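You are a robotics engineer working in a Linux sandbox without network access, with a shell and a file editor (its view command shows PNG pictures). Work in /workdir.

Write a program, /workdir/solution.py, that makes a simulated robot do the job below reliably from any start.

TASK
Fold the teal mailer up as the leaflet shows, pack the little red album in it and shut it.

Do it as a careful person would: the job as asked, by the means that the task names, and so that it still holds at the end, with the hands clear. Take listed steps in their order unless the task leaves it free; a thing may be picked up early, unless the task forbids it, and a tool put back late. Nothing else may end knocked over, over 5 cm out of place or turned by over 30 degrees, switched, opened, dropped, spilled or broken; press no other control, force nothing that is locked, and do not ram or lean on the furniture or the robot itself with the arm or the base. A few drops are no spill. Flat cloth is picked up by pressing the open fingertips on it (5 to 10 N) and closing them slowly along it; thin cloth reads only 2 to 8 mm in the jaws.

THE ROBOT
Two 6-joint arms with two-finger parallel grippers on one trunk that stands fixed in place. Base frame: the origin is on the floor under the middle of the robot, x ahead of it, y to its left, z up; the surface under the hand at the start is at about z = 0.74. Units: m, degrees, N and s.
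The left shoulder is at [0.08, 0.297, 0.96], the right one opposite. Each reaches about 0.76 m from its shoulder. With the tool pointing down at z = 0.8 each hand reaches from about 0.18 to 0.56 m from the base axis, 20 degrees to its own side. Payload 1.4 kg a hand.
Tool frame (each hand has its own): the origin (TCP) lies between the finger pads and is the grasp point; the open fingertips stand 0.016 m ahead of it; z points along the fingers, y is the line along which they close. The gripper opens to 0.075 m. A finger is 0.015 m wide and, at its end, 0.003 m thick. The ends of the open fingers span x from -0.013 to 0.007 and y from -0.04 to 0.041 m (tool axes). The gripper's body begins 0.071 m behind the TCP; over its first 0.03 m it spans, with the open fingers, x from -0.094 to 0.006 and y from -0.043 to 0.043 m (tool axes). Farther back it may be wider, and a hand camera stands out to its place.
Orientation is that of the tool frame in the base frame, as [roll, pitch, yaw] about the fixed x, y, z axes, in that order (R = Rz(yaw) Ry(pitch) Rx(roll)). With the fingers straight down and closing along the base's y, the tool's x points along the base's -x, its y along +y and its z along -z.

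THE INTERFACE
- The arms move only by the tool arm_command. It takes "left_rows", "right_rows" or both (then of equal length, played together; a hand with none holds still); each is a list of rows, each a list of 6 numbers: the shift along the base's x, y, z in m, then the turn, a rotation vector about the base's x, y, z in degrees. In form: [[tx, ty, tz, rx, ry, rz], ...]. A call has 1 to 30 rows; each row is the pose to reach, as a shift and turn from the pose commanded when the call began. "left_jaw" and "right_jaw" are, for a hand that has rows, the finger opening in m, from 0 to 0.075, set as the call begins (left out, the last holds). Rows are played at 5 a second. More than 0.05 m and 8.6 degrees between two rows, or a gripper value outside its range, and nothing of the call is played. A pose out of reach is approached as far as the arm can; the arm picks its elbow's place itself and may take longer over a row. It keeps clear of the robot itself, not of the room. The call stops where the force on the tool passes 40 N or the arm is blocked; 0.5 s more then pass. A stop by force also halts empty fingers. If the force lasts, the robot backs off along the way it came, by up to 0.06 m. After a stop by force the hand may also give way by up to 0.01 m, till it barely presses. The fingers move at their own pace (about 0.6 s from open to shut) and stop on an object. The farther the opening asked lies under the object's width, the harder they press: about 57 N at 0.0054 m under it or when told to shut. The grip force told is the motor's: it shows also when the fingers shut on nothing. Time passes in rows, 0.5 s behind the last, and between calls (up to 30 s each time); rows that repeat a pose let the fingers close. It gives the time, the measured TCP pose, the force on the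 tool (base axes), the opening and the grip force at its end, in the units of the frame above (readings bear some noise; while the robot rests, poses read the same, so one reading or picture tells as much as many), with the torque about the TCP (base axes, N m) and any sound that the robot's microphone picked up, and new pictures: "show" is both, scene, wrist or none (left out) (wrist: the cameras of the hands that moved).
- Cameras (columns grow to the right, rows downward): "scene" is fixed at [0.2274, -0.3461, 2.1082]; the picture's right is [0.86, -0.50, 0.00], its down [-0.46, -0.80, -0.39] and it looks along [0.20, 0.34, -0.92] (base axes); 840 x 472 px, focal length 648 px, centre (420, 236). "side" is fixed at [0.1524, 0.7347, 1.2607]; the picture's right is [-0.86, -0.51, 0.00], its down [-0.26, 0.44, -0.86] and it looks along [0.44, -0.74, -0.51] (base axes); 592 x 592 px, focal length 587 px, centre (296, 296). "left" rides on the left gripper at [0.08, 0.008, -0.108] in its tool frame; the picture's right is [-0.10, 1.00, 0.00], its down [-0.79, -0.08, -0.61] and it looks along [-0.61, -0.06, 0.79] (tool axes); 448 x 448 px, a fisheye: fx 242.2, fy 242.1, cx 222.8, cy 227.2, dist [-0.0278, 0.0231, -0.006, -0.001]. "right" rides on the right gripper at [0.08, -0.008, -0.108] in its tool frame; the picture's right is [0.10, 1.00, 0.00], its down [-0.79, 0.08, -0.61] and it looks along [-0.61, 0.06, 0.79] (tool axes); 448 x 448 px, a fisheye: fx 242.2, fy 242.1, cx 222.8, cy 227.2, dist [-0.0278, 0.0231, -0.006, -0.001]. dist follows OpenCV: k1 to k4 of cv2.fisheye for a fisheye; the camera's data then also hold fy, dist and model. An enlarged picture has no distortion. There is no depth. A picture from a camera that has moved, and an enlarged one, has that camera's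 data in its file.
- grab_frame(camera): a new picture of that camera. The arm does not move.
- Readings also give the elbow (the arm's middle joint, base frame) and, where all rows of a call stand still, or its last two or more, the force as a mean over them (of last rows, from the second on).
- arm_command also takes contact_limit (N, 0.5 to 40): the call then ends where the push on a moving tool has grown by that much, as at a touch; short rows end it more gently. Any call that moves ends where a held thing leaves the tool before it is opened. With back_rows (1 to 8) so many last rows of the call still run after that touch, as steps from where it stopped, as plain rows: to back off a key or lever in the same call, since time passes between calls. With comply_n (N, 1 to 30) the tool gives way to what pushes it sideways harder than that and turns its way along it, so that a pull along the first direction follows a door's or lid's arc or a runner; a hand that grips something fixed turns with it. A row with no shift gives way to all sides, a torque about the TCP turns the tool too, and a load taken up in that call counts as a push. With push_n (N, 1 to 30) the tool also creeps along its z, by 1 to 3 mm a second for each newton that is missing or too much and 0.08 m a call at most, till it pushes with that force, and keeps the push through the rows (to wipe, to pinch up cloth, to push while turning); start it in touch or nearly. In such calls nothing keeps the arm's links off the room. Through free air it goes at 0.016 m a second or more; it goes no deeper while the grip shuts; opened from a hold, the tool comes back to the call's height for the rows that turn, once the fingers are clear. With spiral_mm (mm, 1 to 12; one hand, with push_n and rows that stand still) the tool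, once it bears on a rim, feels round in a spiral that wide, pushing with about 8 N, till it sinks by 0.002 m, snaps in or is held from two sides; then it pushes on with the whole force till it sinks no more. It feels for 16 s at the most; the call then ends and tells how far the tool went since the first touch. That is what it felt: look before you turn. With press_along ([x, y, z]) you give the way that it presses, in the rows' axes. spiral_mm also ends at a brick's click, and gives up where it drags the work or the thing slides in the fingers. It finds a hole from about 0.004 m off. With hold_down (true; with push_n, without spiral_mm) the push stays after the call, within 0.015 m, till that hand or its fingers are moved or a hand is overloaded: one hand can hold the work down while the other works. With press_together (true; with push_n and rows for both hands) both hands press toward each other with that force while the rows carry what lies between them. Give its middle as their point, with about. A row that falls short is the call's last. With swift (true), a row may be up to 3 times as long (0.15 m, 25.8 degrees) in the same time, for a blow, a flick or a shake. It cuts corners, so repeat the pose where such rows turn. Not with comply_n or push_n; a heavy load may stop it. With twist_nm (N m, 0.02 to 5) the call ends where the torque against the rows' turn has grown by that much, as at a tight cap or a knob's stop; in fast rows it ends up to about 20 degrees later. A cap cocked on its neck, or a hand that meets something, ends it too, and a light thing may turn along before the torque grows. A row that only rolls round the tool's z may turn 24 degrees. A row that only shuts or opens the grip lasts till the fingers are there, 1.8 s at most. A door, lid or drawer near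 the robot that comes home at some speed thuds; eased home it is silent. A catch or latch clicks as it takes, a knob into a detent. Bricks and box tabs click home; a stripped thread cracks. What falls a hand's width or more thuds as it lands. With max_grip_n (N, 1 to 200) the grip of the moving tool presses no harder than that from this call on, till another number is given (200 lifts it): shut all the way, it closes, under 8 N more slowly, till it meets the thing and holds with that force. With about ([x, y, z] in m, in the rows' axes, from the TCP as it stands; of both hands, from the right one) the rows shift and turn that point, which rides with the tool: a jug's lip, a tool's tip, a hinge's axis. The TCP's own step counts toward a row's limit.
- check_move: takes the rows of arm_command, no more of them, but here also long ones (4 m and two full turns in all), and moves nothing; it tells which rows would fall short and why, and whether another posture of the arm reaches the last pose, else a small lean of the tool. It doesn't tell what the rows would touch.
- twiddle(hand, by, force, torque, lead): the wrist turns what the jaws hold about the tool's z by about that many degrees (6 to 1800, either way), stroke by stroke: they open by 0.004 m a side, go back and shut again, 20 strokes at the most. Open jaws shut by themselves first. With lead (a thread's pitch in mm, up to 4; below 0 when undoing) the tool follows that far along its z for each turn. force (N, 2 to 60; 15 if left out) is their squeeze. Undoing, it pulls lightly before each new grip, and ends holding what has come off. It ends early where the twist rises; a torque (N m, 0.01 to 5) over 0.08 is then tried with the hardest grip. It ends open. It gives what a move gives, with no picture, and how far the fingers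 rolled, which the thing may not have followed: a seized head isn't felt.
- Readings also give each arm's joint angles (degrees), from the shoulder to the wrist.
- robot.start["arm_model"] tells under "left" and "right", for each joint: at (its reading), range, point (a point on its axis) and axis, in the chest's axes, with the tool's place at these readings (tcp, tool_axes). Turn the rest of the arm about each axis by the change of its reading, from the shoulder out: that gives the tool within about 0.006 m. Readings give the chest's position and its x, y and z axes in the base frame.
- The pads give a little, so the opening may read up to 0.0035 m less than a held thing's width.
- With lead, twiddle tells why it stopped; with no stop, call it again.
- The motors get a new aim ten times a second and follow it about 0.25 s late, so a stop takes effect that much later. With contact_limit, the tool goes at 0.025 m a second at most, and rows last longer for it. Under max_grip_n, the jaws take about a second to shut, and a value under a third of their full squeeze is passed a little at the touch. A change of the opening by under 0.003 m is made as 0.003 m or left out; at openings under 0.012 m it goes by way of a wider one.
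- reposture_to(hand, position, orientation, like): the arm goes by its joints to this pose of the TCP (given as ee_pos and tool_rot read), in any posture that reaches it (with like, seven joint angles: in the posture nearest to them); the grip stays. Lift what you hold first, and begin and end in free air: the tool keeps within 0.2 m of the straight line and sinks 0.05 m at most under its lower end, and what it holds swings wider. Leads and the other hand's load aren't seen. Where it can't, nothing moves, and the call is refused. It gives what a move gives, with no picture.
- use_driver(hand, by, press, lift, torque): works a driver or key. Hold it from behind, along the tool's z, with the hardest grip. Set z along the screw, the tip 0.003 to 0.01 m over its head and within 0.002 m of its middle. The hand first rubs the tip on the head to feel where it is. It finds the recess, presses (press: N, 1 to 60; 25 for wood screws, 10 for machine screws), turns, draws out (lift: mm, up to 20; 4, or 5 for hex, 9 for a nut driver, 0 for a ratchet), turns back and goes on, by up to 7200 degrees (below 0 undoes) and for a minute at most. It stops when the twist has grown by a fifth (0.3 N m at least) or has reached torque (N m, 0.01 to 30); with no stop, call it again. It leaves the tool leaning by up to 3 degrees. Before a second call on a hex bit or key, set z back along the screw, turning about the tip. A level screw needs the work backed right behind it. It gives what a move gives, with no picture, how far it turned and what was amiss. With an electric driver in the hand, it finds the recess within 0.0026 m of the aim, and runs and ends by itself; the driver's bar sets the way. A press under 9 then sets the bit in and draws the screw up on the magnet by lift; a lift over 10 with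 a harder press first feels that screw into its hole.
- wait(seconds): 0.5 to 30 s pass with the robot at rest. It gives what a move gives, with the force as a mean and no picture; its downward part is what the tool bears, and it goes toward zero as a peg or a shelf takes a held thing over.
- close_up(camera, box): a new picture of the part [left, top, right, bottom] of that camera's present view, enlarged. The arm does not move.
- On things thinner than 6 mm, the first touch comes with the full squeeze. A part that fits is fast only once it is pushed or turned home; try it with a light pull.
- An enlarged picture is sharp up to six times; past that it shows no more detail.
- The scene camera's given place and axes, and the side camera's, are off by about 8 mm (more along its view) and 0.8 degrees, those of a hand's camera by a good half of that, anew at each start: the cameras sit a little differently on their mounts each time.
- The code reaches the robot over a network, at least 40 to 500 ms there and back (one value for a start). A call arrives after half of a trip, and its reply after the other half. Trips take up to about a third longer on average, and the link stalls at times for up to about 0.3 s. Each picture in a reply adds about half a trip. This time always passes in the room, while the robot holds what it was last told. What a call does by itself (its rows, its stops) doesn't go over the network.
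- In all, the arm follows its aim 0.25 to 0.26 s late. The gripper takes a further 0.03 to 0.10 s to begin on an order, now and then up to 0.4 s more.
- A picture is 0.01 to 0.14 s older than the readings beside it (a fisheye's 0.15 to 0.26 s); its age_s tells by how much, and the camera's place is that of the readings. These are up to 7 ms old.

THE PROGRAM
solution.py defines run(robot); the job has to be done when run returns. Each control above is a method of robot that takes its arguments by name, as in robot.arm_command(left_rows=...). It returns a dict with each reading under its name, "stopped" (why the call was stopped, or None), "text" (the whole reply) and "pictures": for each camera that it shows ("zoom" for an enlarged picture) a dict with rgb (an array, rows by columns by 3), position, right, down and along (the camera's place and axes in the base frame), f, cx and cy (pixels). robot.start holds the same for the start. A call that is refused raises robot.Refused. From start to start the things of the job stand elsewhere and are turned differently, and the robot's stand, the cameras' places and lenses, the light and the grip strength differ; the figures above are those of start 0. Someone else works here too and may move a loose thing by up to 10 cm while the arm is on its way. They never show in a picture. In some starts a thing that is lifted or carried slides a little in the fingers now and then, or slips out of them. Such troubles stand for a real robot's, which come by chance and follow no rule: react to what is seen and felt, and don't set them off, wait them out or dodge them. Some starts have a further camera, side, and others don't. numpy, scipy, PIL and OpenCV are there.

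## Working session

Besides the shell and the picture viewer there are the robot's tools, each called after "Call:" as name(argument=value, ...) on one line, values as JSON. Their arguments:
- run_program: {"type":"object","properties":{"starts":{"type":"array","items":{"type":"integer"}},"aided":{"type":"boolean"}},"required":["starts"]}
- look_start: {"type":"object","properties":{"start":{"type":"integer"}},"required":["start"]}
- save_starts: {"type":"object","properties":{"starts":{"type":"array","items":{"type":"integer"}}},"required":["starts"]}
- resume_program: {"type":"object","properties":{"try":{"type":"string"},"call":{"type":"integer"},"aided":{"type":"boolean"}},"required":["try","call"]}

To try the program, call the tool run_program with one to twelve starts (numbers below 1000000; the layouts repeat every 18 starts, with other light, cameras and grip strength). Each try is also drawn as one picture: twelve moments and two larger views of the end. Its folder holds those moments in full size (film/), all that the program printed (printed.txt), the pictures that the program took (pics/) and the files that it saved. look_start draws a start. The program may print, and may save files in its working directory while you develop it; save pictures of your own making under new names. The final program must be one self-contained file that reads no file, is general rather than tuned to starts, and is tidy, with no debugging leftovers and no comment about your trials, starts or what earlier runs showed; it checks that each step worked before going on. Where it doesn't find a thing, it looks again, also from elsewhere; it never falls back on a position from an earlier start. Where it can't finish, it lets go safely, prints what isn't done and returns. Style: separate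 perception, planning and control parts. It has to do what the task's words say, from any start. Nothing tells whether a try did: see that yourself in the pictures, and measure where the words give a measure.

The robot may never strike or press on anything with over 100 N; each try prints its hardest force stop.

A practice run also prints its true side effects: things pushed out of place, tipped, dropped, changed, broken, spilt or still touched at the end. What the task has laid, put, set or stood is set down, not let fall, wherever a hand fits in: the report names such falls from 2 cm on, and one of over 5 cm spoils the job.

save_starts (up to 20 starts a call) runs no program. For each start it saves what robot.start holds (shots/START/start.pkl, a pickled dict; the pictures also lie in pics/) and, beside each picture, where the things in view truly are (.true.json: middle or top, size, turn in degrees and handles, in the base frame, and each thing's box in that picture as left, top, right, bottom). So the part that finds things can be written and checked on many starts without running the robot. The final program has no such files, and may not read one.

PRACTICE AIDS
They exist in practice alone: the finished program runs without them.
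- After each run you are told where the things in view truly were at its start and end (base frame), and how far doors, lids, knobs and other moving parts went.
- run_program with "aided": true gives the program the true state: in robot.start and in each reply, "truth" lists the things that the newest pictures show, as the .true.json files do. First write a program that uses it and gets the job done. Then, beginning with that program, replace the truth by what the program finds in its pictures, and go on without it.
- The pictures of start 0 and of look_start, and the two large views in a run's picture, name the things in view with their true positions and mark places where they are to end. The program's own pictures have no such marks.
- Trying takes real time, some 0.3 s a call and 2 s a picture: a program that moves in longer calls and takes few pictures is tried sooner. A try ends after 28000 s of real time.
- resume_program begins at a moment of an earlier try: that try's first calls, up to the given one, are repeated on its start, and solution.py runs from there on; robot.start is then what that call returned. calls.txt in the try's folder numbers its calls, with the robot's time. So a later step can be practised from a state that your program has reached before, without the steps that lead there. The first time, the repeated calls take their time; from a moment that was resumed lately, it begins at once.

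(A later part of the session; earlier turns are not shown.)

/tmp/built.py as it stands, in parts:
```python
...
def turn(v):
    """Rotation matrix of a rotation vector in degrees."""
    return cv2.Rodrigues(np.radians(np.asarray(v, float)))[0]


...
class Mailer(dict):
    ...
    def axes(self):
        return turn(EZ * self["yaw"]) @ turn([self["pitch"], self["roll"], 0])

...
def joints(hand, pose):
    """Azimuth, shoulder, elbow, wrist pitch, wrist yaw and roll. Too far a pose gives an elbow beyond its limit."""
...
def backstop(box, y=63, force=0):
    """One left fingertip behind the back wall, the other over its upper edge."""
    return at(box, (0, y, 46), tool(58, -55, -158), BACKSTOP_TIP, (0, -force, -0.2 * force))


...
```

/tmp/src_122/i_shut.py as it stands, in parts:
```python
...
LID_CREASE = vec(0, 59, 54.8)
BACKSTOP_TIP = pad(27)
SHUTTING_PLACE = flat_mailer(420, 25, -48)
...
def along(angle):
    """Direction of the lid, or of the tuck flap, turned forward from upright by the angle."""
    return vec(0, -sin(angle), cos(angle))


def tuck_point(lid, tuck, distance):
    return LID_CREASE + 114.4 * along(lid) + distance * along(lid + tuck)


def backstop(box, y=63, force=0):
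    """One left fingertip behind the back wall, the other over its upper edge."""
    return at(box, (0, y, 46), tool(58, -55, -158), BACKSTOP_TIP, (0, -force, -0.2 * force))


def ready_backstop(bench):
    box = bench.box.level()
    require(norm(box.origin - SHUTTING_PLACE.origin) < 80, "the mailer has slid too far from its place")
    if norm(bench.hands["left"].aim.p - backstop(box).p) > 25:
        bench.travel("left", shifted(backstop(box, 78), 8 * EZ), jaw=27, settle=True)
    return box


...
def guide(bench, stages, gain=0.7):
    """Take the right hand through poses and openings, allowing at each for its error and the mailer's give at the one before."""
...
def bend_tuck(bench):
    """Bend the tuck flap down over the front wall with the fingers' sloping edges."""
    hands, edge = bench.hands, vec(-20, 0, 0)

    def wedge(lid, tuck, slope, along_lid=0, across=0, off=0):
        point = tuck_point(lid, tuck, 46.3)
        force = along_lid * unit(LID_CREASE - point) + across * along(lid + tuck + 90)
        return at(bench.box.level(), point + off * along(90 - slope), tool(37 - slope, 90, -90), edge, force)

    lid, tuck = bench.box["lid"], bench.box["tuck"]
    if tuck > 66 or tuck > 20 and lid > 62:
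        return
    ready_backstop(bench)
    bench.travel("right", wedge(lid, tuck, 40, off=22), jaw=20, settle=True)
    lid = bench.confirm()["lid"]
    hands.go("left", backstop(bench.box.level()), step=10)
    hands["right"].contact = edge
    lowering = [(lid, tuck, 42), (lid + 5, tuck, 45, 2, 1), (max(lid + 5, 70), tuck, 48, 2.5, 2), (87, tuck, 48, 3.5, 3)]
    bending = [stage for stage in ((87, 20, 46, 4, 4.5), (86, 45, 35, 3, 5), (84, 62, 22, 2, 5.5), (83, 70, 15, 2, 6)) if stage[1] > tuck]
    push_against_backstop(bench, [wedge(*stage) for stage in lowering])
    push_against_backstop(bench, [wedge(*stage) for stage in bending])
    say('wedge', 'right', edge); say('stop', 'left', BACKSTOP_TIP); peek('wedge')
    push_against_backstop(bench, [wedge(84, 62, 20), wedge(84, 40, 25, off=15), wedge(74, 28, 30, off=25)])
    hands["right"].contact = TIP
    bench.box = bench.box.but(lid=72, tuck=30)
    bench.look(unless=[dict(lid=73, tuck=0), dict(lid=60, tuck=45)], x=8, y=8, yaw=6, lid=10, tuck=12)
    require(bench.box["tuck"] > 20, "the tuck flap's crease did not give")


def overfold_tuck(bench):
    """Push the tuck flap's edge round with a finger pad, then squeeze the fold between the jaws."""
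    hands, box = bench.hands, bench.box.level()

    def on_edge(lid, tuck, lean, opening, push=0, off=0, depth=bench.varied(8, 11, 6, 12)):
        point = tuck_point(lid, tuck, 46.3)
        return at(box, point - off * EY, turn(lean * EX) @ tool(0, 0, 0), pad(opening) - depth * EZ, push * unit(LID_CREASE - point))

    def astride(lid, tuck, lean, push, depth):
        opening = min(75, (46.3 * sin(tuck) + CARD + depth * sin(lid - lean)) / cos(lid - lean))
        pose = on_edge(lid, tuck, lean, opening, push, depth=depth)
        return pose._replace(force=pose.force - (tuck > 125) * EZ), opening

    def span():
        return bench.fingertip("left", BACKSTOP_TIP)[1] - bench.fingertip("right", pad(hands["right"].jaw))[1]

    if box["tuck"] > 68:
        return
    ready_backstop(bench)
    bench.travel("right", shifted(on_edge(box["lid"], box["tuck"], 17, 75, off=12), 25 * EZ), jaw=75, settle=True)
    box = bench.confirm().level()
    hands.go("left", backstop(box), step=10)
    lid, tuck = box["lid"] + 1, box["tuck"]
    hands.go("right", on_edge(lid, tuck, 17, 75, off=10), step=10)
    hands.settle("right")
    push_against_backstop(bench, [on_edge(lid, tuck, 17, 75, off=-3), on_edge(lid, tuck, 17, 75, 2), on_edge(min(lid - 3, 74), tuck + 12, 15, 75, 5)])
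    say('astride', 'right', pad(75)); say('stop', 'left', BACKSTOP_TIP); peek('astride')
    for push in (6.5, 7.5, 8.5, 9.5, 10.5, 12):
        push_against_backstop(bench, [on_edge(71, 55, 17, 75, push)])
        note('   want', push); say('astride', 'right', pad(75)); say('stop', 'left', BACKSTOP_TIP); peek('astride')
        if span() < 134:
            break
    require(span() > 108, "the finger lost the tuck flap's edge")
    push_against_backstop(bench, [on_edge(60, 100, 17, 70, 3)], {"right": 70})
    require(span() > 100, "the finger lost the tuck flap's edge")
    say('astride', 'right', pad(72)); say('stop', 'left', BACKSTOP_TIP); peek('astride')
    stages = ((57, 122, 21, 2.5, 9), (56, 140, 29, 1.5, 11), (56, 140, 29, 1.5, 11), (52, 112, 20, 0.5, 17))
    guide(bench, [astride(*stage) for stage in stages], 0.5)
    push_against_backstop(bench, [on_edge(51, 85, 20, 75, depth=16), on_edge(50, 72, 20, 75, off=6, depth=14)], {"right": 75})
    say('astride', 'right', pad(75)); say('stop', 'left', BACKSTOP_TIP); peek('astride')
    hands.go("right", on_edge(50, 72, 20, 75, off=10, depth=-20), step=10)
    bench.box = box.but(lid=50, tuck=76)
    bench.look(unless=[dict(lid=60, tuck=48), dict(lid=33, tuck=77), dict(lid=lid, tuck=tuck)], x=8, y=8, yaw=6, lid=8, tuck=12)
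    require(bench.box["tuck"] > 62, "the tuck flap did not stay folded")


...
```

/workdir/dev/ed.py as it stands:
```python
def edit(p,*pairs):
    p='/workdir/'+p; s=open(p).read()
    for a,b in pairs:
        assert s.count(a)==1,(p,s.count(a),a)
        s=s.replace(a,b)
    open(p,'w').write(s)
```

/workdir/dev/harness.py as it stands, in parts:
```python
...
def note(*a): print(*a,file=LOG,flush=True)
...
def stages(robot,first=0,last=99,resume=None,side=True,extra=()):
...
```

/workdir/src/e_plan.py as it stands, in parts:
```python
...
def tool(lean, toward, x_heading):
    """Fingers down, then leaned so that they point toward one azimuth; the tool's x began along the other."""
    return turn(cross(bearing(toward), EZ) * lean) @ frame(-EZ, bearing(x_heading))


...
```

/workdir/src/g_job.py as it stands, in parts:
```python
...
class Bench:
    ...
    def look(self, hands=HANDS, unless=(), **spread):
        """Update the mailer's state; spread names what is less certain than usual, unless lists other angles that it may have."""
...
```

```bash
cd /workdir && awk '/lower_lid done/{f=1} f' runs/122_start111/notes.txt | head -48 | cut -c1-170; cat dev/depth.py; python dev/depth.py 122 | cut -c1-250
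```

```text
=== lower_lid done at call 510
  [521] look [425  27] -49 z0 p-0 r-0 n550 b6 | dxy=[1 1] dyaw=0 tilt=0 rw=88 b=91 l=52 lw=88 t=-5
  [524] wedge r [  1 -82  28] e=[ 1 -6  1] F=[ 0 -6  2] w=20.1
  [524] stop l [-2 59 43] e=[-2 -3 -3] F=[0 6 0] w=27.3
  [525] peek wedge:  f=92 rw=89 b=92 l=86 lw=89 t=59
  [530] look [424  27] -48 z0 p-1 r-0 n600 b3 | dxy=[1 1] dyaw=1 tilt=0 f=91(-3) rw=88 b=91 l=78 lw=88 t=28(-3)
=== bend_tuck done at call 530
  [538] look [424  27] -48 z0 p-1 r-0 n573 b1 | dxy=[1 1] dyaw=1 tilt=0 f=91(-3) rw=88 b=91 l=74 lw=88 t=28
  [541] astride r [  2 -85  65] e=[1 6 5] F=[ 1 -8  1] w=74.9
  [541] stop l [ 0 63 43] e=[ 0  0 -4] F=[ 1  5 -1] w=27.2
  [542] peek astride: tilt=5 f=91 rw=88 b=91 l=73 lw=88 t=46
   want 6.5
  [543] astride r [  2 -76  63] e=[2 8 8] F=[-1 -5  2] w=75.0
  [543] stop l [ 0 63 42] e=[ 0  1 -4] F=[ 0  4 -1] w=27.3
  [544] peek astride: tilt=7 f=91 rw=88 b=91 l=73 lw=88 t=59
   want 7.5
  [545] astride r [  3 -69  64] e=[ 3 14 10] F=[ 0 -6  2] w=75.0
  [545] stop l [ 0 64 42] e=[ 0  1 -4] F=[ 0  5 -1] w=27.4
  [546] peek astride: tilt=8 f=91 rw=88 b=91 l=72 lw=88 t=68
   ! 547 ['stopped in row 4 (right hand): the held thing left the tool; the commanded pose is now the measured one']
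  [548] astride r [  2 -51  64] e=[2 3 6] F=[ 1 -7  2] w=70.5
  [548] stop l [-1 69 42] e=[-1  6 -4] F=[-1  3 -2] w=27.3
  [549] peek astride: tilt=9 f=91 rw=88 b=91 l=65 lw=88 t=93
   want [  3. -16.  12.]
  [550] astride r [  4 -41  73] e=[ 3 -5 12] F=[-1 -5  6] w=61.2
  [550] stop l [ 0 74 43] e=[ 0 11 -3] F=[ 0  4 -3] w=27.3
  [551] peek astride: tilt=13 f=92 rw=88 b=92 l=66 lw=88 t=97
   want [  6. -26.   8.]
  [552] astride r [  7 -28  72] e=[  8 -16  13] F=[-1 -9 11] w=57.7
  [552] stop l [ 3 81 45] e=[ 2 18 -2] F=[-1  7  0] w=27.4
  [553] peek astride: tilt=11 f=92 rw=88 b=92 l=66 lw=88 t=97
   want [  8. -26.   6.]
  [554] astride r [  9 -12  71] e=[ 13 -14  16] F=[  0 -16  14] w=57.5
  [554] stop l [ 7 96 45] e=[ 6 32 -1] F=[ 0 10  0] w=27.5
  [555] peek astride: tilt=10 f=92 rw=88 b=92 l=66 lw=88 t=97
   want [  8. -15.  -2.]
  [556] astride r [  8 -20  63] e=[10 -9 11] F=[ 1 -9  7] w=67.2
  [556] stop l [ 7 97 46] e=[ 6 32 -1] F=[1 9 0] w=27.5
  [557] peek astride: tilt=7 f=92 rw=88 b=92 l=66 lw=88 t=97
  [558] astride r [  2 -75  86] e=[ 2 -4 -4] F=[ 1  3 -1] w=75.0
  [558] stop l [ 4 68 53] e=[4 5 7] F=[0 1 0] w=27.1
  [559] peek astride:  f=91 rw=88 b=91 l=58 lw=88 t=56
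  [564] look [432  32] -47 z0 p-0 r0 n648 b1 | dxy=[1 2] dyaw=0 tilt=0 f=91(-4) rw=88 b=91 l=56 lw=88 t=52(-3)
SETBACK overfold_tuck the tuck flap did not stay folded
  [575] look [431  31] -47 z1 p0 r-0 n564 b1 | dxy=[0 1] dyaw=0 tilt=0 f=91 rw=88 b=91 l=56 lw=88 t=52
=== recover done at call 575
  [584] look [431  31] -47 z-0 p-0 r0 n601 b4 | dxy=[1 1] dyaw=1 tilt=0 f=91(-3) rw=88 b=91 l=56 lw=88 t=52
  [587] wedge r [  2 -76  38] e=[ 3  0 10] F=[ 0 -6  7] w=19.9
import glob,re,sys,numpy as np
r=np.radians
for pat in sys.argv[1:]:
  for d in sorted(glob.glob(f'/workdir/runs/{pat}_*')):
    L=open(d+'/notes.txt').read().split('\n'); on=not any('calib' in l for l in L); out=[]; tip=None
    for l in L:
        if l.startswith('=== bend_tuck'): on=True; out=[]
        if not on: continue
        g=lambda k,dflt=0:float((re.search(r' %s=(-?\d+)'%k,l) or [0,dflt])[1])
        if '] look' in l and not out: out.append('(%s %s)'%tuple((re.search(r' %s=(\S+)'%k,l) or [0,'?'])[1] for k in 'lt'))
        m=re.search(r'astride r \[(.*?)\]',l)
        if m: tip=np.array(m[1].split(),float)
        m=re.search(r'stop l \[(.*?)\]',l)
        if m: lz=float(m[1].split()[2])
        if 'peek astride' in l:
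            a,t,ti=g('l'),g('t'),g('tilt'); y=59-114.4*np.sin(r(a))-46.3*np.sin(r(a+t)); z=54.8+114.4*np.cos(r(a))+46.3*np.cos(r(a+t))
            z=z*np.cos(r(ti))+(60-y)*np.sin(r(ti))
            out.append(f"{a:.0f}/{t:.0f}{'^%d'%ti if ti>3 else ''}:{z-tip[2]:.0f}")
        if l.startswith('=== overfold') or 'SETBACK overfold' in l: print(d.split('/')[-1].replace('start','').ljust(7),*out[:-2],f'Lz{lz:.0f}','OK' if l[0]=='=' else 'FAIL'); on=False
122_103 (78 28) 70/48:11 69/60:12 63/82^6:17 56/104:17 50/121:20 45/136:23 45/135:24 Lz48 OK
122_106 (74 27) 72/44:10 70/64^4:11 64/86^4:11 56/108:11 53/120:14 50/137:16 50/138:17 Lz48 OK
122_111 (74 28) 73/46^5:14 73/59^7:11 72/68^8:10 65/93^9:15 66/97^13:9 66/97^11:7 66/97^10:6 Lz53 FAIL
122_111 (74 57) 80/81:-12 73/90:-14 72/92:-10 73/91:-13 78/86:-22 78/85:-21 Lz43 FAIL
122_112 (73 29) 69/48:14 71/58^4:12 66/78^4:11 59/103:13 52/120:14 47/136:20 47/136:20 Lz47 OK
122_113 (74 27) 69/42:10 69/56:12 68/64:12 63/86^5:12 54/102:17 49/115:20 41/131:25 41/130:26 Lz49 OK
122_115 (74 28(+6)) 70/43:13 70/52:9 69/58:12 64/76:11 58/98:13 51/117:14 52/138:16 53/138:15 Lz45 OK
122_116 (74 30) 64/49:21 62/61:19 58/77:17 51/97:23 43/113:26 33/124:34 34/121:35 Lz51 OK
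122_117 (74(-4) 32(+5)) 67/57:5 66/74:5 61/90:7 58/109:7 56/124:8 55/138:12 55/140:14 Lz50 OK
```

```bash
cd /workdir && cat > dev/t11.py <<'E'
import sys,pickle; sys.path.insert(0,'/workdir/src')
from j_run import *
np.set_printoptions(precision=2,suppress=True)
box=SHUTTING_PLACE; p=backstop(box)
print('axes in box frame (cols)\n',box.axes.T@p.R)
for o in (27,-27): print(o,box.own(p.p+p.R@pad(o)),box.own(p.p+p.R@(pad(o)-20*EZ)))
print(joints('left',p))
E
python dev/t11.py; for d in runs/12[2]_start*; do echo $d $(awk '/bend_tuck done/{f=1} /overfold_tuck done|SETBACK overf/{if(f)exit} f' $d/notes.txt | grep -E "stop l|peek" | head -14 | sed -E 's/.*stop l \[([^]]*)\].*/[\1]/; s/.*peek astride: (tilt=([0-9]+))?.*/^\2/' | tr -s ' ' | tr '\n' ' '); done; python dev/depth.py 10 11 12[01] | cut -c1-200 | tail -40; ls runs/122_start111/pics | grep -E "^5[45]" | grep png | tr '\n' ' '
```

```text
axes in box frame (cols)
 [[-0.87 -0.11  0.49]
 [-0.46  0.55 -0.69]
 [-0.19 -0.83 -0.53]]
27 [ 0. 63. 46.] [-9.73 76.89 56.6 ]
-27 [ 3.02 48.1  68.31] [-6.71 61.99 78.91]
[-12.16  63.9   63.31  54.15 -57.99  14.59]
runs/122_start100
runs/122_start103 [ 2 63 44] ^ [ 2 64 44] ^3 [ 1 63 44] ^6 [ 0 63 45] ^2 [ 0 63 46] ^ [ 0 62 47] ^ [ 0 62 47] ^
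runs/122_start106 [ 1 63 44] ^2 [ 2 64 44] ^4 [ 2 64 44] ^4 [ 2 63 44] ^ [ 2 63 45] ^ [ 2 63 46] ^ [ 2 62 46] ^
runs/122_start111 [ 0 63 43] ^5 [ 0 63 42] ^7 [ 0 64 42] ^8 [-1 69 42] ^9 [ 0 74 43] ^13 [ 3 81 45] ^11 [ 7 96 45] ^10
runs/122_start112 [ 0 61 42] ^2 [ 0 63 43] ^4 [ 0 63 43] ^4 [ 0 63 43] ^2 [ 0 62 47] ^ [ 0 62 47] ^ [ 1 62 47] ^
runs/122_start113 [ 2 64 44] ^ [ 2 65 44] ^2 [ 2 65 44] ^3 [ 1 65 43] ^5 [ 0 64 44] ^ [ 0 64 45] ^ [ 0 62 48] ^
runs/122_start114
runs/122_start115 [ 0 63 44] ^ [ 0 63 43] ^ [ 0 63 43] ^2 [ 0 63 43] ^2 [ 0 65 45] ^2 [ 1 63 46] ^ [ 1 63 46] ^
runs/122_start116 [ 7 65 53] ^ [ 7 66 52] ^ [ 7 66 52] ^ [ 7 67 52] ^ [ 7 67 52] ^ [ 7 66 53] ^ [ 7 66 53] ^
runs/122_start117 [ 2 64 46] ^ [ 2 63 46] ^ [ 2 63 47] ^ [ 2 63 48] ^ [ 2 63 48] ^ [ 2 63 49] ^ [ 2 64 49] ^
120_105 (74 26) 72/42:13 72/57^4:13 64/84:11 58/104:11 54/118:14 49/138:19 49/137:21 Lz46 OK
121_110 (79 28) 77/44^6:9 77/54^7:5 76/57^7:5 66/86^5:6 58/106:7 57/119:9 56/140:11 56/140:11 Lz43 OK
544_zoom.png 545_zoom.png 546_left.png 547_right.png 549_zoom.png 553_zoom.png 554_zoom.png 555_left.png 556_right.png 
```

```bash
cd /workdir && python - <<'E'
import sys; sys.path.insert(0,'dev')
from ed import edit
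edit('src/i_shut.py',
('BACKSTOP_TIP = pad(27)','BACKSTOP_OPENING = 24\nBACKSTOP_TIP = pad(BACKSTOP_OPENING)'),
('at(box, (0, y, 46), tool(58','at(box, (0, y, 49), tool(58'),
('8 * EZ), jaw=27, settle=True)','5 * EZ), jaw=BACKSTOP_OPENING, settle=True)'),
('''    if tuck > 66 or tuck > 20 and lid > 62:
''','''    if tuck > 38 or tuck > 20 and lid > 62:
'''),
('''    def span():
''','''    def lean_for(lid, tuck):
        """The least with which the other finger stays off the lid."""
        def gap(lean):
            pose = on_edge(lid, tuck, lean, 75)
            return (LID_CREASE - box.own(pose.p + pose.R @ pad(-75))) @ along(lid + 90)

        return next((lean for lean in range(10, 30) if gap(lean) > 11), 30)

    def folded(tuck):
        """The lid rises as the flap goes round, so that the flap's edge passes over the front wall."""
        return min(lid - 3, np.interp(tuck, (40, 55, 100), (74, 71, 60))), tuck

    def span():
'''),
('''on_edge(box["lid"], box["tuck"], 17, 75, off=12)''','''on_edge(box["lid"], box["tuck"], lean_for(box["lid"], box["tuck"]), 75, off=12)'''),
('''    hands.go("right", on_edge(lid, tuck, 17, 75, off=10), step=10)
''','''    lean = lean_for(lid, tuck)
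    note('   lean', lean)
    hands.go("right", on_edge(lid, tuck, lean, 75, off=10), step=10)
'''),
('''[on_edge(lid, tuck, 17, 75, off=-3), on_edge(lid, tuck, 17, 75, 2), on_edge(min(lid - 3, 74), tuck + 12, 15, 75, 5)]''',
 '''[on_edge(lid, tuck, lean, 75, off=-3), on_edge(lid, tuck, lean, 75, 2), on_edge(*folded(tuck + 12), lean - 2, 75, 5)]'''),
('[on_edge(71, 55, 17, 75, push)]','[on_edge(*folded(max(55, tuck + 25)), lean, 75, push)]'),
('[on_edge(60, 100, 17, 70, 3)]','[on_edge(*folded(100), 17, 70, 3)]'),
)
E
grep "===" runs/122_start111/notes.txt | tail -14| tr '\n' ';' | sed 's/=== //g;s/ done at call//g'; for d in 121_start110 122_start103 122_start116 122_start117 122_start113 122_start112; do echo; echo -n $d; grep -E "=== (lower_lid|bend_tuck)" runs/$d/notes.txt | tr '\n' ';' | sed 's/=== / /g;s/ done at call//g'; done
cat > dev/res.sh <<'E'
#!/bin/bash
# res.sh RUN CALL FIRST [LAST]: stub that resumes there
cat > /workdir/solution.py <<EOF
import sys; sys.path.insert(0,'/workdir/dev')
from harness import *
def run(robot): stages(robot,$3,${4:-99},resume=('$1',$2))
EOF
E
chmod +x dev/res.sh; dev/res.sh 122_start111 575 10; python - <<'E'
import sys; sys.path.insert(0,'/workdir/src')
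from j_run import *
box=SHUTTING_PLACE
for lid,tuck in ((75,28),(79,28),(70,28),(57,52),(75,57),(75,45),(65,50),(40,55)):
    def gap(lean):
        pose=at(box,tuck_point(lid,tuck,46.3),turn(lean*EX)@tool(0,0,0),pad(75)-8*EZ); return (LID_CREASE-box.own(pose.p+pose.R@pad(-75)))@along(lid+90)
    print(lid,tuck,next((l for l in range(10,30) if gap(l)>11),30),round(gap(17),1))
E
```

```text
hold_left_wall 305;fold_right_ears 337;raise 353;fold_right_wall 394;set_mailer_aside 402;pack_album 448;fold_wings 477;lower_lid 510;bend_tuck 530;recover 575;bend_tuck 593;recover 636;recover 682;recover 731;
121_start110
122_start103 lower_lid 557; bend_tuck 576;
122_start116 lower_lid 516; bend_tuck 534;
122_start117 lower_lid 513; bend_tuck 533;
122_start113 lower_lid 536; bend_tuck 553;
122_start112 lower_lid 514; bend_tuck 533;75 28 17 11.2
79 28 21 6.4
70 28 12 17.0
57 52 13 15.8
75 57 30 -5.9
75 45 27 0.2
65 50 20 8.8
40 55 10 28.0
```

Call:
resume_program(try="122_start111", call=575, aided=true)

```text
start 111: the program ran to its end; ended at 1057 s after 155 calls; force stops 0; side effects: none; picture: runs/126_start111/film.png
truly, at the start (base frame, m): teal mailer middle [0.402, 0.168, 0.741], turned -118.0 degrees; little red album middle [0.428, -0.156, 0.751], turned 89.0 degrees; teal mailer inside top [0.405, 0.166, 0.743], turned -118.0 degrees; teal mailer right inner wall middle [0.316, 0.01, 0.741], turned to 0.0 degrees (shut 90.0, open 0.0); teal mailer right wall top middle [0.33, 0.036, 0.741], turned to 0.0 degrees (shut 90.0, open 0.0); teal mailer front wall middle [0.327, 0.208, 0.741], turned to 0.0 degrees (shut 90.0, open 0.0); teal mailer right back ear middle [0.42, 0.026, 0.741], turned to 0.0 degrees (shut 90.0, open 0.0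); teal mailer right outer wall middle [0.344, 0.062, 0.741], turned to -0.0 degrees (shut 90.0, open 0.0); teal mailer left front ear middle [0.383, 0.31, 0.741], turned to -0.0 degrees (shut 90.0, open 0.0); teal mailer right front ear middle [0.272, 0.106, 0.741], turned to -0.0 degrees (shut 90.0, open 0.0); teal mailer right lid wing middle [0.504, -0.003, 0.741], turned to 0.0 degrees (shut 90.0, open 0.0); teal mailer left outer wall middle [0.459, 0.273, 0.741], turned to -0.0 degrees (shut 90.0, open 0.0); teal mailer left wall top middle [0.473, 0.3, 0.741], turned to 0.0 degrees (shut 90.0, open 0.0); teal mailer back wall middle [0.477, 0.127, 0.741], turned to -0.0 degrees (shut 90.0, open 0.0); teal mailer left inner wall middle [0.487, 0.325, 0.741], turned to 0.0 degrees (shut 90.0, open 0.0); teal mailer left back ear middle [0.531, 0.23, 0.741], turned to 0.0 degrees (shut 90.0, open 0.0)
truly, at the end (base frame, m): teal mailer middle [0.358, -0.046, 0.741], turned -38.0 degrees; little red album middle [0.375, -0.043, 0.754], turned -128.0 degrees; teal mailer inside top [0.361, -0.043, 0.743], turned -38.0 degrees; teal mailer right front ear middle [0.409, -0.128, 0.767], turned to 89.5 degrees (shut 90.0, open 0.0); teal mailer front wall middle [0.322, -0.092, 0.768], turned to 90.4 degrees (shut 90.0, open 0.0); teal mailer tuck flap middle [0.351, -0.055, 0.902], turned to 56.4 degrees (shut 90.0, open 0.0); teal mailer right wall top middle [0.429, -0.102, 0.794], turned to 93.8 degrees (shut 90.0, open 0.0); teal mailer right lid wing middle [0.449, -0.088, 0.843], turned to 39.2 degrees (shut 90.0, open 0.0); teal mailer right outer wall middle [0.432, -0.104, 0.768], turned to 89.5 degrees (shut 90.0, open 0.0); teal mailer right inner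 wall middle [0.426, -0.1, 0.768], turned to 85.4 degrees (shut 90.0, open 0.0); teal mailer left lid wing middle [0.298, 0.028, 0.842], turned to 51.9 degrees (shut 90.0, open 0.0); teal mailer right back ear middle [0.45, -0.076, 0.767], turned to 89.5 degrees (shut 90.0, open 0.0); teal mailer lid middle [0.38, -0.019, 0.847], turned to 25.0 degrees (shut 90.0, open 0.0); teal mailer left back ear middle [0.308, 0.036, 0.767], turned to 89.5 degrees (shut 90.0, open 0.0); teal mailer left front ear middle [0.267, -0.016, 0.767], turned to 89.5 degrees (shut 90.0, open 0.0); teal mailer left wall top middle [0.288, 0.01, 0.795], turned to 87.9 degrees (shut 90.0, open 0.0)
truly, parts that move: teal mailer right inner wall turns from 90 (shut) to 0 (open) degrees: 0 at the start, 0 to 109.2 on the way, 85.4 at the end; teal mailer right wall top turns from 90 (shut) to 0 (open) degrees: 0 at the start, 0 to 98.4 on the way, 93.8 at the end; teal mailer front wall turns from 90 (shut) to 0 (open) degrees: 0 at the start, 0 to 140.3 on the way, 90.4 at the end; teal mailer right back ear turns from 90 (shut) to 0 (open) degrees: 0 at the start, -1 to 149.1 on the way, 89.5 at the end; teal mailer right outer wall turns from 90 (shut) to 0 (open) degrees: -0 at the start, -1 to 90.5 on the way, 89.5 at the end; teal mailer left front ear turns from 90 (shut) to 0 (open) degrees: -0 at the start, -11.8 to 140.7 on the way, 89.5 at the end; teal mailer right front ear turns from 90 (shut) to 0 (open) degrees: -0 at the start, -11.8 to 136.2 on the way, 89.5 at the end; teal mailer right lid wing turns from 90 (shut) to 0 (open) degrees: 0 at the start, -0.3 to 94.9 on the way, 39.2 at the end
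```

```bash
cd /workdir && cut -c1-150 runs/126_start111/notes.txt | sed 's/f=9. //; s/b=9. //' | head -60
```

```text
=== bend_tuck done at call 575
  [586] look [431  30] -47 z0 p-1 r-0 n669 b2 | dxy=[1 0] dyaw=0 tilt=0 lw=88 t=52 l=56 rw=88
   lean 13
  [589] astride r [  0 -62  88] e=[-1 13  1] F=[ 0 -6  0] w=75.0
  [589] stop l [-1 59 46] e=[-1 -3 -4] F=[1 5 0] w=24.1
  [590] peek astride:  lw=87 t=86 l=46 rw=87
   want 6.5
  [591] astride r [  0 -50  83] e=[-1 18  5] F=[ 0 -3  2] w=75.0
  [591] stop l [-1 58 46] e=[-1 -4 -3] F=[0 5 0] w=24.0
  [592] peek astride:  lw=87 t=102 l=45 rw=87
  [593] astride r [  1 -48  70] e=[0 6 3] F=[ 0 -3  1] w=70.2
  [593] stop l [-1 59 47] e=[-1 -3 -3] F=[ 1  3 -1] w=24.1
  [594] peek astride:  lw=87 t=98 l=45 rw=86
   want [ 1. 12.  5.]
  [595] astride r [  2 -26  66] e=[1 9 5] F=[ 0 -3  2] w=59.1
  [595] stop l [ 0 60 48] e=[ 0 -2 -1] F=[2 4 2] w=24.1
  [596] peek astride:  lw=85 t=108 l=38 rw=85
   want [ 1. 12.  7.]
  [597] astride r [  2 -13  71] e=[ 2 11 10] F=[1 2 1] w=43.4
  [597] stop l [ 1 56 50] e=[ 1 -6  1] F=[0 2 0] w=24.1
  [598] peek astride:  lw=76 t=90 l=26 rw=64
   want [ 1. 11.  7.]
  [599] astride r [  1 -13  70] e=[ 2 16 13] F=[2 4 2] w=43.4
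  [599] stop l [ 1 56 50] e=[ 1 -6  1] F=[ 1  1 -1] w=24.1
  [600] peek astride:  lw=76 t=90 l=27 rw=63
   want [-1.  5.  1.]
  [601] astride r [  0 -40  63] e=[ 1 16 11] F=[ 0 -1  3] w=64.5
  [601] stop l [ 0 56 51] e=[ 0 -6  1] F=[ 0  1 -1] w=24.1
  [602] peek astride:  lw=76 t=82 l=27 rw=62 ri=87
  [603] astride r [  1 -67  89] e=[0 3 0] F=[1 4 0] w=74.5
  [603] stop l [ 1 57 51] e=[ 1 -5  1] F=[ 1  1 -1] w=24.1
  [604] peek astride:  lw=76 t=63 l=26 rw=60 ri=87
  [609] look [414  12] -46 z1 p-0 r-0 n568 b3 | dxy=[2 0] dyaw=1 tilt=0 lw=76(+11) t=63 l=26 rw=59(+29) ri=87(+3)
=== overfold_tuck done at call 609
  [620] look [407   5] -46 z1 p-1 r-0 n585 b3 | dxy=[2 1] dyaw=1 tilt=0 lw=77(+10) t=63 l=27 rw=54(+34) ri=87(+3)
  [623] flap r [  1 -26  98] e=[ 1 17 11] F=[ 1 -5  2] w=45.9
  [623] stop l [-1 60 48] e=[-1 -2 -1] F=[ 1  2 -1] w=24.0
  [624] peek astride:  lw=78 t=107 l=29 rw=51 rt=95 ri=85
   want [-1. 26. 19.]
  [625] astride r [ -1 -18 100] e=[ 0 25 19] F=[ 1 -3  9] w=43.7
  [625] stop l [-1 61 48] e=[-1 -1 -1] F=[2 3 0] w=24.0
  [626] peek astride: tilt=2 lw=78 t=111 l=29 rw=51 rt=95 ri=85
   want [-1. 24. 21.]
  [627] astride r [ -1 -22  95] e=[-1 39 35] F=[0 3 5] w=43.6
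  [627] stop l [-1 60 48] e=[-1 -3 -1] F=[ 3  2 -1] w=24.1
  [628] peek astride:  lw=80 t=112 l=31 rw=48 rt=96 ri=85
   want [-1. 29. 25.]
  [629] astride r [ -2 -20  92] e=[-2 51 46] F=[ 1 -2 12] w=43.2
  [629] stop l [-2 58 48] e=[-2 -4 -1] F=[0 0 0] w=24.1
  [630] peek astride:  lw=80 t=116 l=32 rw=44 rt=96 ri=85
   want [-1. 31. 27.]
  [631] astride r [ -2 -19  87] e=[-2 53 48] F=[ 1 -1 12] w=41.6
  [631] stop l [-2 58 48] e=[-2 -5 -1] F=[ 0  1 -1] w=24.1
  [632] peek astride:  lw=82 t=119 l=34 rw=38 rt=96 ri=84
   want [-2. 32. 26.]
  [633] astride r [ -2 -19  81] e=[-2 55 47] F=[ 1 -1 10] w=39.7
  [633] stop l [-2 57 48] e=[-2 -5 -1] F=[ 1  1 -1] w=24.1
  [634] peek astride:  lw=84 t=123 l=36 rw=31 rt=96 ri=84
   want [-2. 32. 25.]
  [635] astride r [ -2 -20  78] e=[-2 55 45] F=[1 0 8] w=39.1
```

```bash
cd /workdir && python - <<'E'
import sys; sys.path.insert(0,'dev')
from ed import edit
edit('src/i_shut.py',
('''def overfold_tuck(bench):
''','''def glance(bench, lid, tuck):
    """The lid's angle while the hands are at work on it."""
    box, bench.box = bench.box, bench.box.but(lid=lid, tuck=tuck)
    try:
        return bench.look(unless=[dict(lid=lid - 10, tuck=tuck - 5)], z=4, pitch=4, lid=6, tuck=10)["lid"]
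    finally:
        bench.box = box


def overfold_tuck(bench):
'''),
('''    stages = ((57, 122, 21, 2.5, 9), (56, 140, 29, 1.5, 11), (56, 140, 29, 1.5, 11), (52, 112, 20, 0.5, 17))
    guide(bench, [astride(*stage) for stage in stages], 0.5)
''','''    glance(bench, 58, 100)

    def squeezing():
        yield astride(57, 122, 21, 2.5, 9)
        glance(bench, 53, 118)
        yield astride(56, 140, 29, 1.5, 11)
        glance(bench, 50, 135)
        yield astride(56, 140, 29, 1.5, 11)
        yield astride(52, 112, 20, 0.5, 17)

    guide(bench, squeezing(), 0.5)
'''))
E
dev/res.sh 122_start116 534 10
cat > dev/o.sh <<'E'
#!/bin/bash
# o.sh RUN: short view of the shutting steps
for d in /workdir/runs/$1*; do echo $d; sed -E 's/ (f|b)=(8[6-9]|9[0-9])(\([-+][0-9]+\))?//g; s/ (lw|rw)=8[6-9]//g; s/\] look \[[^]]*\] -?[0-9]+/] look/; s/ dxy=\[[^]]*\] dyaw=-?[0-9]+//; s/ w=[0-9.]+//; s/ +/ /g; s/peek [a-z]+://; s/\[[0-9]+\] //' $d/notes.txt | awk '/^ (astride|flap|wedge|open|press) r/{r=$0; sub(/ F=.*/,"",r); next} /^ stop l/{l=$0; sub(/ e=.*/,"",l); next} /^ want/{next} {print r l $0; r="";l=""}' | cut -c1-${W:-130} | head -${N:-60}; done
E
chmod +x dev/o.sh
```

```text
(no output)
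```

Call:
resume_program(try="122_start116", call=534, aided=true)

```text
start 116: the program ran to its end; ended at 962 s after 92 calls; force stops 0; side effects: none; picture: runs/127_start116/film.png
truly, at the start (base frame, m): teal mailer middle [0.469, 0.113, 0.741], turned -73.0 degrees; little red album middle [0.653, -0.064, 0.751], turned -2.0 degrees; teal mailer inside top [0.473, 0.114, 0.743], turned -73.0 degrees; teal mailer right front ear middle [0.422, -0.022, 0.741], turned to -0.0 degrees (shut 90.0, open 0.0); teal mailer left front ear middle [0.355, 0.2, 0.741], turned to -0.0 degrees (shut 90.0, open 0.0); teal mailer front wall middle [0.388, 0.088, 0.741], turned to 0.0 degrees (shut 90.0, open 0.0); teal mailer right wall top middle [0.512, -0.03, 0.741], turned to 0.0 degrees (shut 90.0, open 0.0); teal mailer right inner wall middle [0.521, -0.058, 0.741], turned to 0.0 degrees (shut 90.0, open 0.0); teal mailer left outer wall middle [0.434, 0.228, 0.741], turned to -0.0 degrees (shut 90.0, open 0.0); teal mailer right outer wall middle [0.504, -0.002, 0.741], turned to -0.0 degrees (shut 90.0, open 0.0); teal mailer left wall top middle [0.426, 0.257, 0.741], turned to 0.0 degrees (shut 90.0, open 0.0); teal mailer left inner wall middle [0.417, 0.285, 0.741], turned to 0.0 degrees (shut 90.0, open 0.0); teal mailer left back ear middle [0.516, 0.248, 0.741], turned to 0.0 degrees (shut 90.0, open 0.0); teal mailer back wall middle [0.551, 0.138, 0.741], turned to -0.0 degrees (shut 90.0, open 0.0); teal mailer right back ear middle [0.583, 0.027, 0.741], turned to 0.0 degrees (shut 90.0, open 0.0); teal mailer left lid wing middle [0.604, 0.26, 0.741], turned to 0.0 degrees (shut 90.0, open 0.0)
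truly, at the end (base frame, m): teal mailer middle [0.419, 0.022, 0.741], turned -49.0 degrees; little red album middle [0.422, 0.017, 0.754], turned 42.0 degrees; teal mailer inside top [0.422, 0.025, 0.743], turned -49.0 degrees; teal mailer left wall top middle [0.36, 0.09, 0.795], turned to 89.4 degrees (shut 90.0, open 0.0); teal mailer left back ear middle [0.384, 0.112, 0.766], turned to 89.5 degrees (shut 90.0, open 0.0); teal mailer left outer wall middle [0.357, 0.093, 0.768], turned to 89.5 degrees (shut 90.0, open 0.0); teal mailer left inner wall middle [0.362, 0.087, 0.769], turned to 89.8 degrees (shut 90.0, open 0.0); teal mailer left lid wing middle [0.365, 0.084, 0.773], turned to 88.8 degrees (shut 90.0, open 0.0); teal mailer left front ear middle [0.335, 0.068, 0.767], turned to 89.5 degrees (shut 90.0, open 0.0); teal mailer right front ear middle [0.454, -0.067, 0.767], turned to 89.5 degrees (shut 90.0, open 0.0); teal mailer front wall middle [0.375, -0.017, 0.768], turned to 89.5 degrees (shut 90.0, open 0.0); teal mailer back wall middle [0.463, 0.061, 0.768], turned to 91.0 degrees (shut 90.0, open 0.0); teal mailer tuck flap middle [0.377, -0.015, 0.767], turned to 88.2 degrees (shut 90.0, open 0.0); teal mailer lid middle [0.42, 0.023, 0.792], turned to 91.3 degrees (shut 90.0, open 0.0); teal mailer right wall top middle [0.479, -0.045, 0.794], turned to 90.5 degrees (shut 90.0, open 0.0); teal mailer right outer wall middle [0.481, -0.048, 0.768], turned to 89.5 degrees (shut 90.0, open 0.0)
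truly, parts that move: teal mailer right front ear turns from 90 (shut) to 0 (open) degrees: -0 at the start, -12.3 to 136.2 on the way, 89.5 at the end; teal mailer left front ear turns from 90 (shut) to 0 (open) degrees: -0 at the start, -12.3 to 144.6 on the way, 89.5 at the end; teal mailer front wall turns from 90 (shut) to 0 (open) degrees: 0 at the start, 0 to 140.5 on the way, 89.5 at the end; teal mailer right wall top turns from 90 (shut) to 0 (open) degrees: 0 at the start, 0 to 99.6 on the way, 90.5 at the end; teal mailer right inner wall turns from 90 (shut) to 0 (open) degrees: 0 at the start, 0 to 108.5 on the way, 88.7 at the end; teal mailer left outer wall turns from 90 (shut) to 0 (open) degrees: -0 at the start, -0.1 to 90.5 on the way, 89.5 at the end; teal mailer right outer wall turns from 90 (shut) to 0 (open) degrees: -0 at the start, -1 to 90.5 on the way, 89.5 at the end; teal mailer left wall top turns from 90 (shut) to 0 (open) degrees: 0 at the start, 0 to 97.9 on the way, 89.4 at the end
```

```bash
cd /workdir && dev/o.sh 127; dev/res.sh 122_start111 530 10
```

```text
/workdir/runs/127_start116
=== bend_tuck done at call 534
 look z0 p0 r0 n653 b1 | tilt=0 t=30 l=75
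 lean 19
 astride r [ -1 -86 65] e=[-1 4 3] stop l [ 3 62 57]  t=51 l=68
 astride r [ -1 -77 61] e=[-1 6 4] stop l [ 3 62 57]  t=66 l=66
 astride r [ -1 -64 64] e=[-2 18 9] stop l [ 3 62 57]  t=86 l=60
 astride r [ -1 -48 65] e=[-1 6 5] stop l [ 3 63 57]  t=107 l=55
 look z1 p0 r0 n493 b3 | tilt=0 t=107(+3) l=55
 astride r [ -1 -33 66] e=[-1 1 4] stop l [ 3 63 57]  t=120 l=51
 look z1 p1 r0 n527 b2 | tilt=0 t=120 l=51
 astride r [ 0 -9 71] e=[0 7 9] stop l [ 3 62 57]  t=134 l=44
 look z1 p0 r0 n512 b4 | tilt=0 t=134 l=44
 astride r [ 0 -13 69] e=[ 0 8 10] stop l [ 3 62 57]  t=134 l=44
 astride r [ -1 -33 63] e=[-1 10 8] stop l [ 4 63 57]  t=97 l=41
 astride r [ 2 -68 93] e=[2 0 2] stop l [ 3 62 55]  t=76 l=42
 look z1 p0 r-0 n711 b1 | tilt=0 t=76 l=42(+3)
=== overfold_tuck done at call 579
 look z1 p0 r0 n603 b2 | tilt=0 t=76 l=42(+3)
 flap r [ -1 -40 90] e=[-1 2 2] stop l [ 1 62 50]  t=118 l=53
 astride r [ -1 -45 81] e=[-1 -2 -1] stop l [ 1 62 50]  t=114 l=58
 astride r [ -1 -46 79] e=[-2 -1 3] stop l [ 1 62 50]  t=114 l=59
 astride r [ -1 -47 69] e=[-3 -1 2] stop l [ 2 62 50]  t=115 l=65
 astride r [ -1 -49 62] e=[-3 0 3] stop l [ 2 62 50]  t=114 l=70
 astride r [ 0 -51 57] e=[-3 0 3] stop l [ 2 62 50]  t=112 l=75
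 astride r [ 0 -51 56] e=[-3 1 3] stop l [ 2 62 50]  t=111 l=75
 open r [ -3 -67 63] e=[-2 6 3]  t=102 l=71
 look z1 p0 r-0 n588 b2 | tilt=0 t=102 l=71
=== enter_tuck done at call 608
 look z0 p1 r0 n683 b2 | tilt=0 t=102 l=71
 press r [ 1 -39 51] e=[ 1 -4 -6]  t=88 l=91
 look z0 p1 r0 n620 b2 | tilt=0 t=88 l=91
=== press_lid done at call 626
```

Call:
resume_program(try="122_start111", call=530, aided=true)

```text
start 111: the program ran to its end; ended at 878 s after 94 calls; force stops 0; side effects: none; picture: runs/128_start111/film.png
truly, at the start (base frame, m): teal mailer middle [0.402, 0.168, 0.741], turned -118.0 degrees; little red album middle [0.428, -0.156, 0.751], turned 89.0 degrees; teal mailer inside top [0.405, 0.166, 0.743], turned -118.0 degrees; teal mailer right inner wall middle [0.316, 0.01, 0.741], turned to 0.0 degrees (shut 90.0, open 0.0); teal mailer right wall top middle [0.33, 0.036, 0.741], turned to 0.0 degrees (shut 90.0, open 0.0); teal mailer front wall middle [0.327, 0.208, 0.741], turned to 0.0 degrees (shut 90.0, open 0.0); teal mailer right back ear middle [0.42, 0.026, 0.741], turned to 0.0 degrees (shut 90.0, open 0.0); teal mailer right outer wall middle [0.344, 0.062, 0.741], turned to -0.0 degrees (shut 90.0, open 0.0); teal mailer left front ear middle [0.383, 0.31, 0.741], turned to -0.0 degrees (shut 90.0, open 0.0); teal mailer right front ear middle [0.272, 0.106, 0.741], turned to -0.0 degrees (shut 90.0, open 0.0); teal mailer right lid wing middle [0.504, -0.003, 0.741], turned to 0.0 degrees (shut 90.0, open 0.0); teal mailer left outer wall middle [0.459, 0.273, 0.741], turned to -0.0 degrees (shut 90.0, open 0.0); teal mailer left wall top middle [0.473, 0.3, 0.741], turned to 0.0 degrees (shut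 90.0, open 0.0); teal mailer back wall middle [0.477, 0.127, 0.741], turned to -0.0 degrees (shut 90.0, open 0.0); teal mailer left inner wall middle [0.487, 0.325, 0.741], turned to 0.0 degrees (shut 90.0, open 0.0); teal mailer left back ear middle [0.531, 0.23, 0.741], turned to 0.0 degrees (shut 90.0, open 0.0)
truly, at the end (base frame, m): teal mailer middle [0.427, 0.035, 0.741], turned -45.0 degrees; little red album middle [0.438, 0.031, 0.754], turned -134.0 degrees; teal mailer inside top [0.43, 0.038, 0.743], turned -45.0 degrees; teal mailer left wall top middle [0.363, 0.098, 0.795], turned to 87.9 degrees (shut 90.0, open 0.0); teal mailer left back ear middle [0.386, 0.121, 0.766], turned to 89.5 degrees (shut 90.0, open 0.0); teal mailer left outer wall middle [0.36, 0.101, 0.768], turned to 89.5 degrees (shut 90.0, open 0.0); teal mailer left inner wall middle [0.365, 0.096, 0.769], turned to 91.3 degrees (shut 90.0, open 0.0); teal mailer left lid wing middle [0.368, 0.093, 0.773], turned to 88.8 degrees (shut 90.0, open 0.0); teal mailer left front ear middle [0.339, 0.075, 0.767], turned to 89.5 degrees (shut 90.0, open 0.0); teal mailer back wall middle [0.468, 0.076, 0.768], turned to 90.9 degrees (shut 90.0, open 0.0); teal mailer right front ear middle [0.467, -0.052, 0.767], turned to 89.5 degrees (shut 90.0, open 0.0); teal mailer lid middle [0.427, 0.035, 0.792], turned to 91.4 degrees (shut 90.0, open 0.0); teal mailer front wall middle [0.385, -0.007, 0.768], turned to 89.6 degrees (shut 90.0, open 0.0); teal mailer tuck flap middle [0.387, -0.005, 0.767], turned to 88.1 degrees (shut 90.0, open 0.0); teal mailer right wall top middle [0.491, -0.029, 0.794], turned to 90.7 degrees (shut 90.0, open 0.0)
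truly, parts that move: teal mailer right inner wall turns from 90 (shut) to 0 (open) degrees: 0 at the start, 0 to 109.2 on the way, 88.5 at the end; teal mailer right wall top turns from 90 (shut) to 0 (open) degrees: 0 at the start, 0 to 98.4 on the way, 90.7 at the end; teal mailer front wall turns from 90 (shut) to 0 (open) degrees: 0 at the start, 0 to 140.3 on the way, 89.6 at the end; teal mailer right back ear turns from 90 (shut) to 0 (open) degrees: 0 at the start, -1 to 149.1 on the way, 89.5 at the end; teal mailer right outer wall turns from 90 (shut) to 0 (open) degrees: -0 at the start, -1 to 90.5 on the way, 89.5 at the end; teal mailer left front ear turns from 90 (shut) to 0 (open) degrees: -0 at the start, -11.8 to 140.7 on the way, 89.5 at the end; teal mailer right front ear turns from 90 (shut) to 0 (open) degrees: -0 at the start, -11.8 to 136.2 on the way, 89.5 at the end; teal mailer right lid wing turns from 90 (shut) to 0 (open) degrees: 0 at the start, -0.3 to 94.9 on the way, 88.8 at the end
```

```bash
cd /workdir && dev/o.sh 128
```

```text
/workdir/runs/128_start111
=== bend_tuck done at call 530
 look z1 p-0 r0 n560 b1 | tilt=0 t=28(-3) l=75
 lean 18
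 astride r [ 2 -85 64] e=[2 7 4] stop l [-2 63 44]  t=45 l=71
 astride r [ 2 -75 61] e=[2 9 6] stop l [-2 64 44]  tilt=4 t=59 l=70
 astride r [ 2 -67 64] e=[ 2 16 9] stop l [-2 64 44]  tilt=4 t=73 l=66
 astride r [ 2 -49 64] e=[2 5 5] stop l [-2 65 44]  t=99 l=57
 look z2 p-1 r0 n569 b3 | tilt=1 t=99 l=57
 astride r [ 2 -31 68] e=[2 4 7] stop l [-2 65 45]  t=118 l=50
 look z1 p1 r0 n540 b3 | tilt=0 t=118(+3) l=50
 astride r [ 1 -12 70] e=[2 6 9] stop l [-2 64 46]  t=137 l=48
 look z1 p-0 r-0 n511 b4 | tilt=0 t=137 l=48
 astride r [ 1 -11 68] e=[ 3 9 11] stop l [-2 64 46]  t=137 l=48
 astride r [ 0 -30 63] e=[ 2 13 9] stop l [-1 64 46]  t=101 l=43
 astride r [ 2 -68 91] e=[2 2 2] stop l [-1 64 47]  t=79 l=43
 look z1 p-0 r-0 n718 b2 | tilt=0 t=79 l=43
=== overfold_tuck done at call 574
 look z1 p0 r-0 n711 b1 | tilt=0 t=79 l=43
 flap r [ 0 -39 92] e=[0 4 4] stop l [-2 60 44]  t=118 l=51
 astride r [ 0 -41 84] e=[0 2 3] stop l [-2 61 44]  t=117 l=55
 astride r [ 0 -44 78] e=[-1 4 5] stop l [-2 61 44]  t=115 l=60
 astride r [ 0 -49 68] e=[-1 4 5] stop l [-2 61 44]  t=111 l=67
 astride r [ 0 -51 59] e=[-1 3 3] stop l [-1 61 44]  t=108 l=74
 astride r [ 0 -52 58] e=[0 5 6] stop l [-1 61 44]  t=108 l=75
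 astride r [ 0 -52 55] e=[-1 5 6] stop l [-1 61 44]  t=106 l=77
 open r [ -1 -74 62] e=[-1 1 2]  t=100 l=76
 look z0 p-0 r-0 n592 b1 | tilt=0 t=100(+9) l=76
=== enter_tuck done at call 604
 look z0 p-0 r0 n586 b2 | tilt=0 t=100(+10) l=76
 press r [ 0 -41 51] e=[ 0 -4 -5]  t=88 l=91
 look z0 p-0 r0 n582 b1 | tilt=0 t=88(+12) l=91
=== press_lid done at call 624
```

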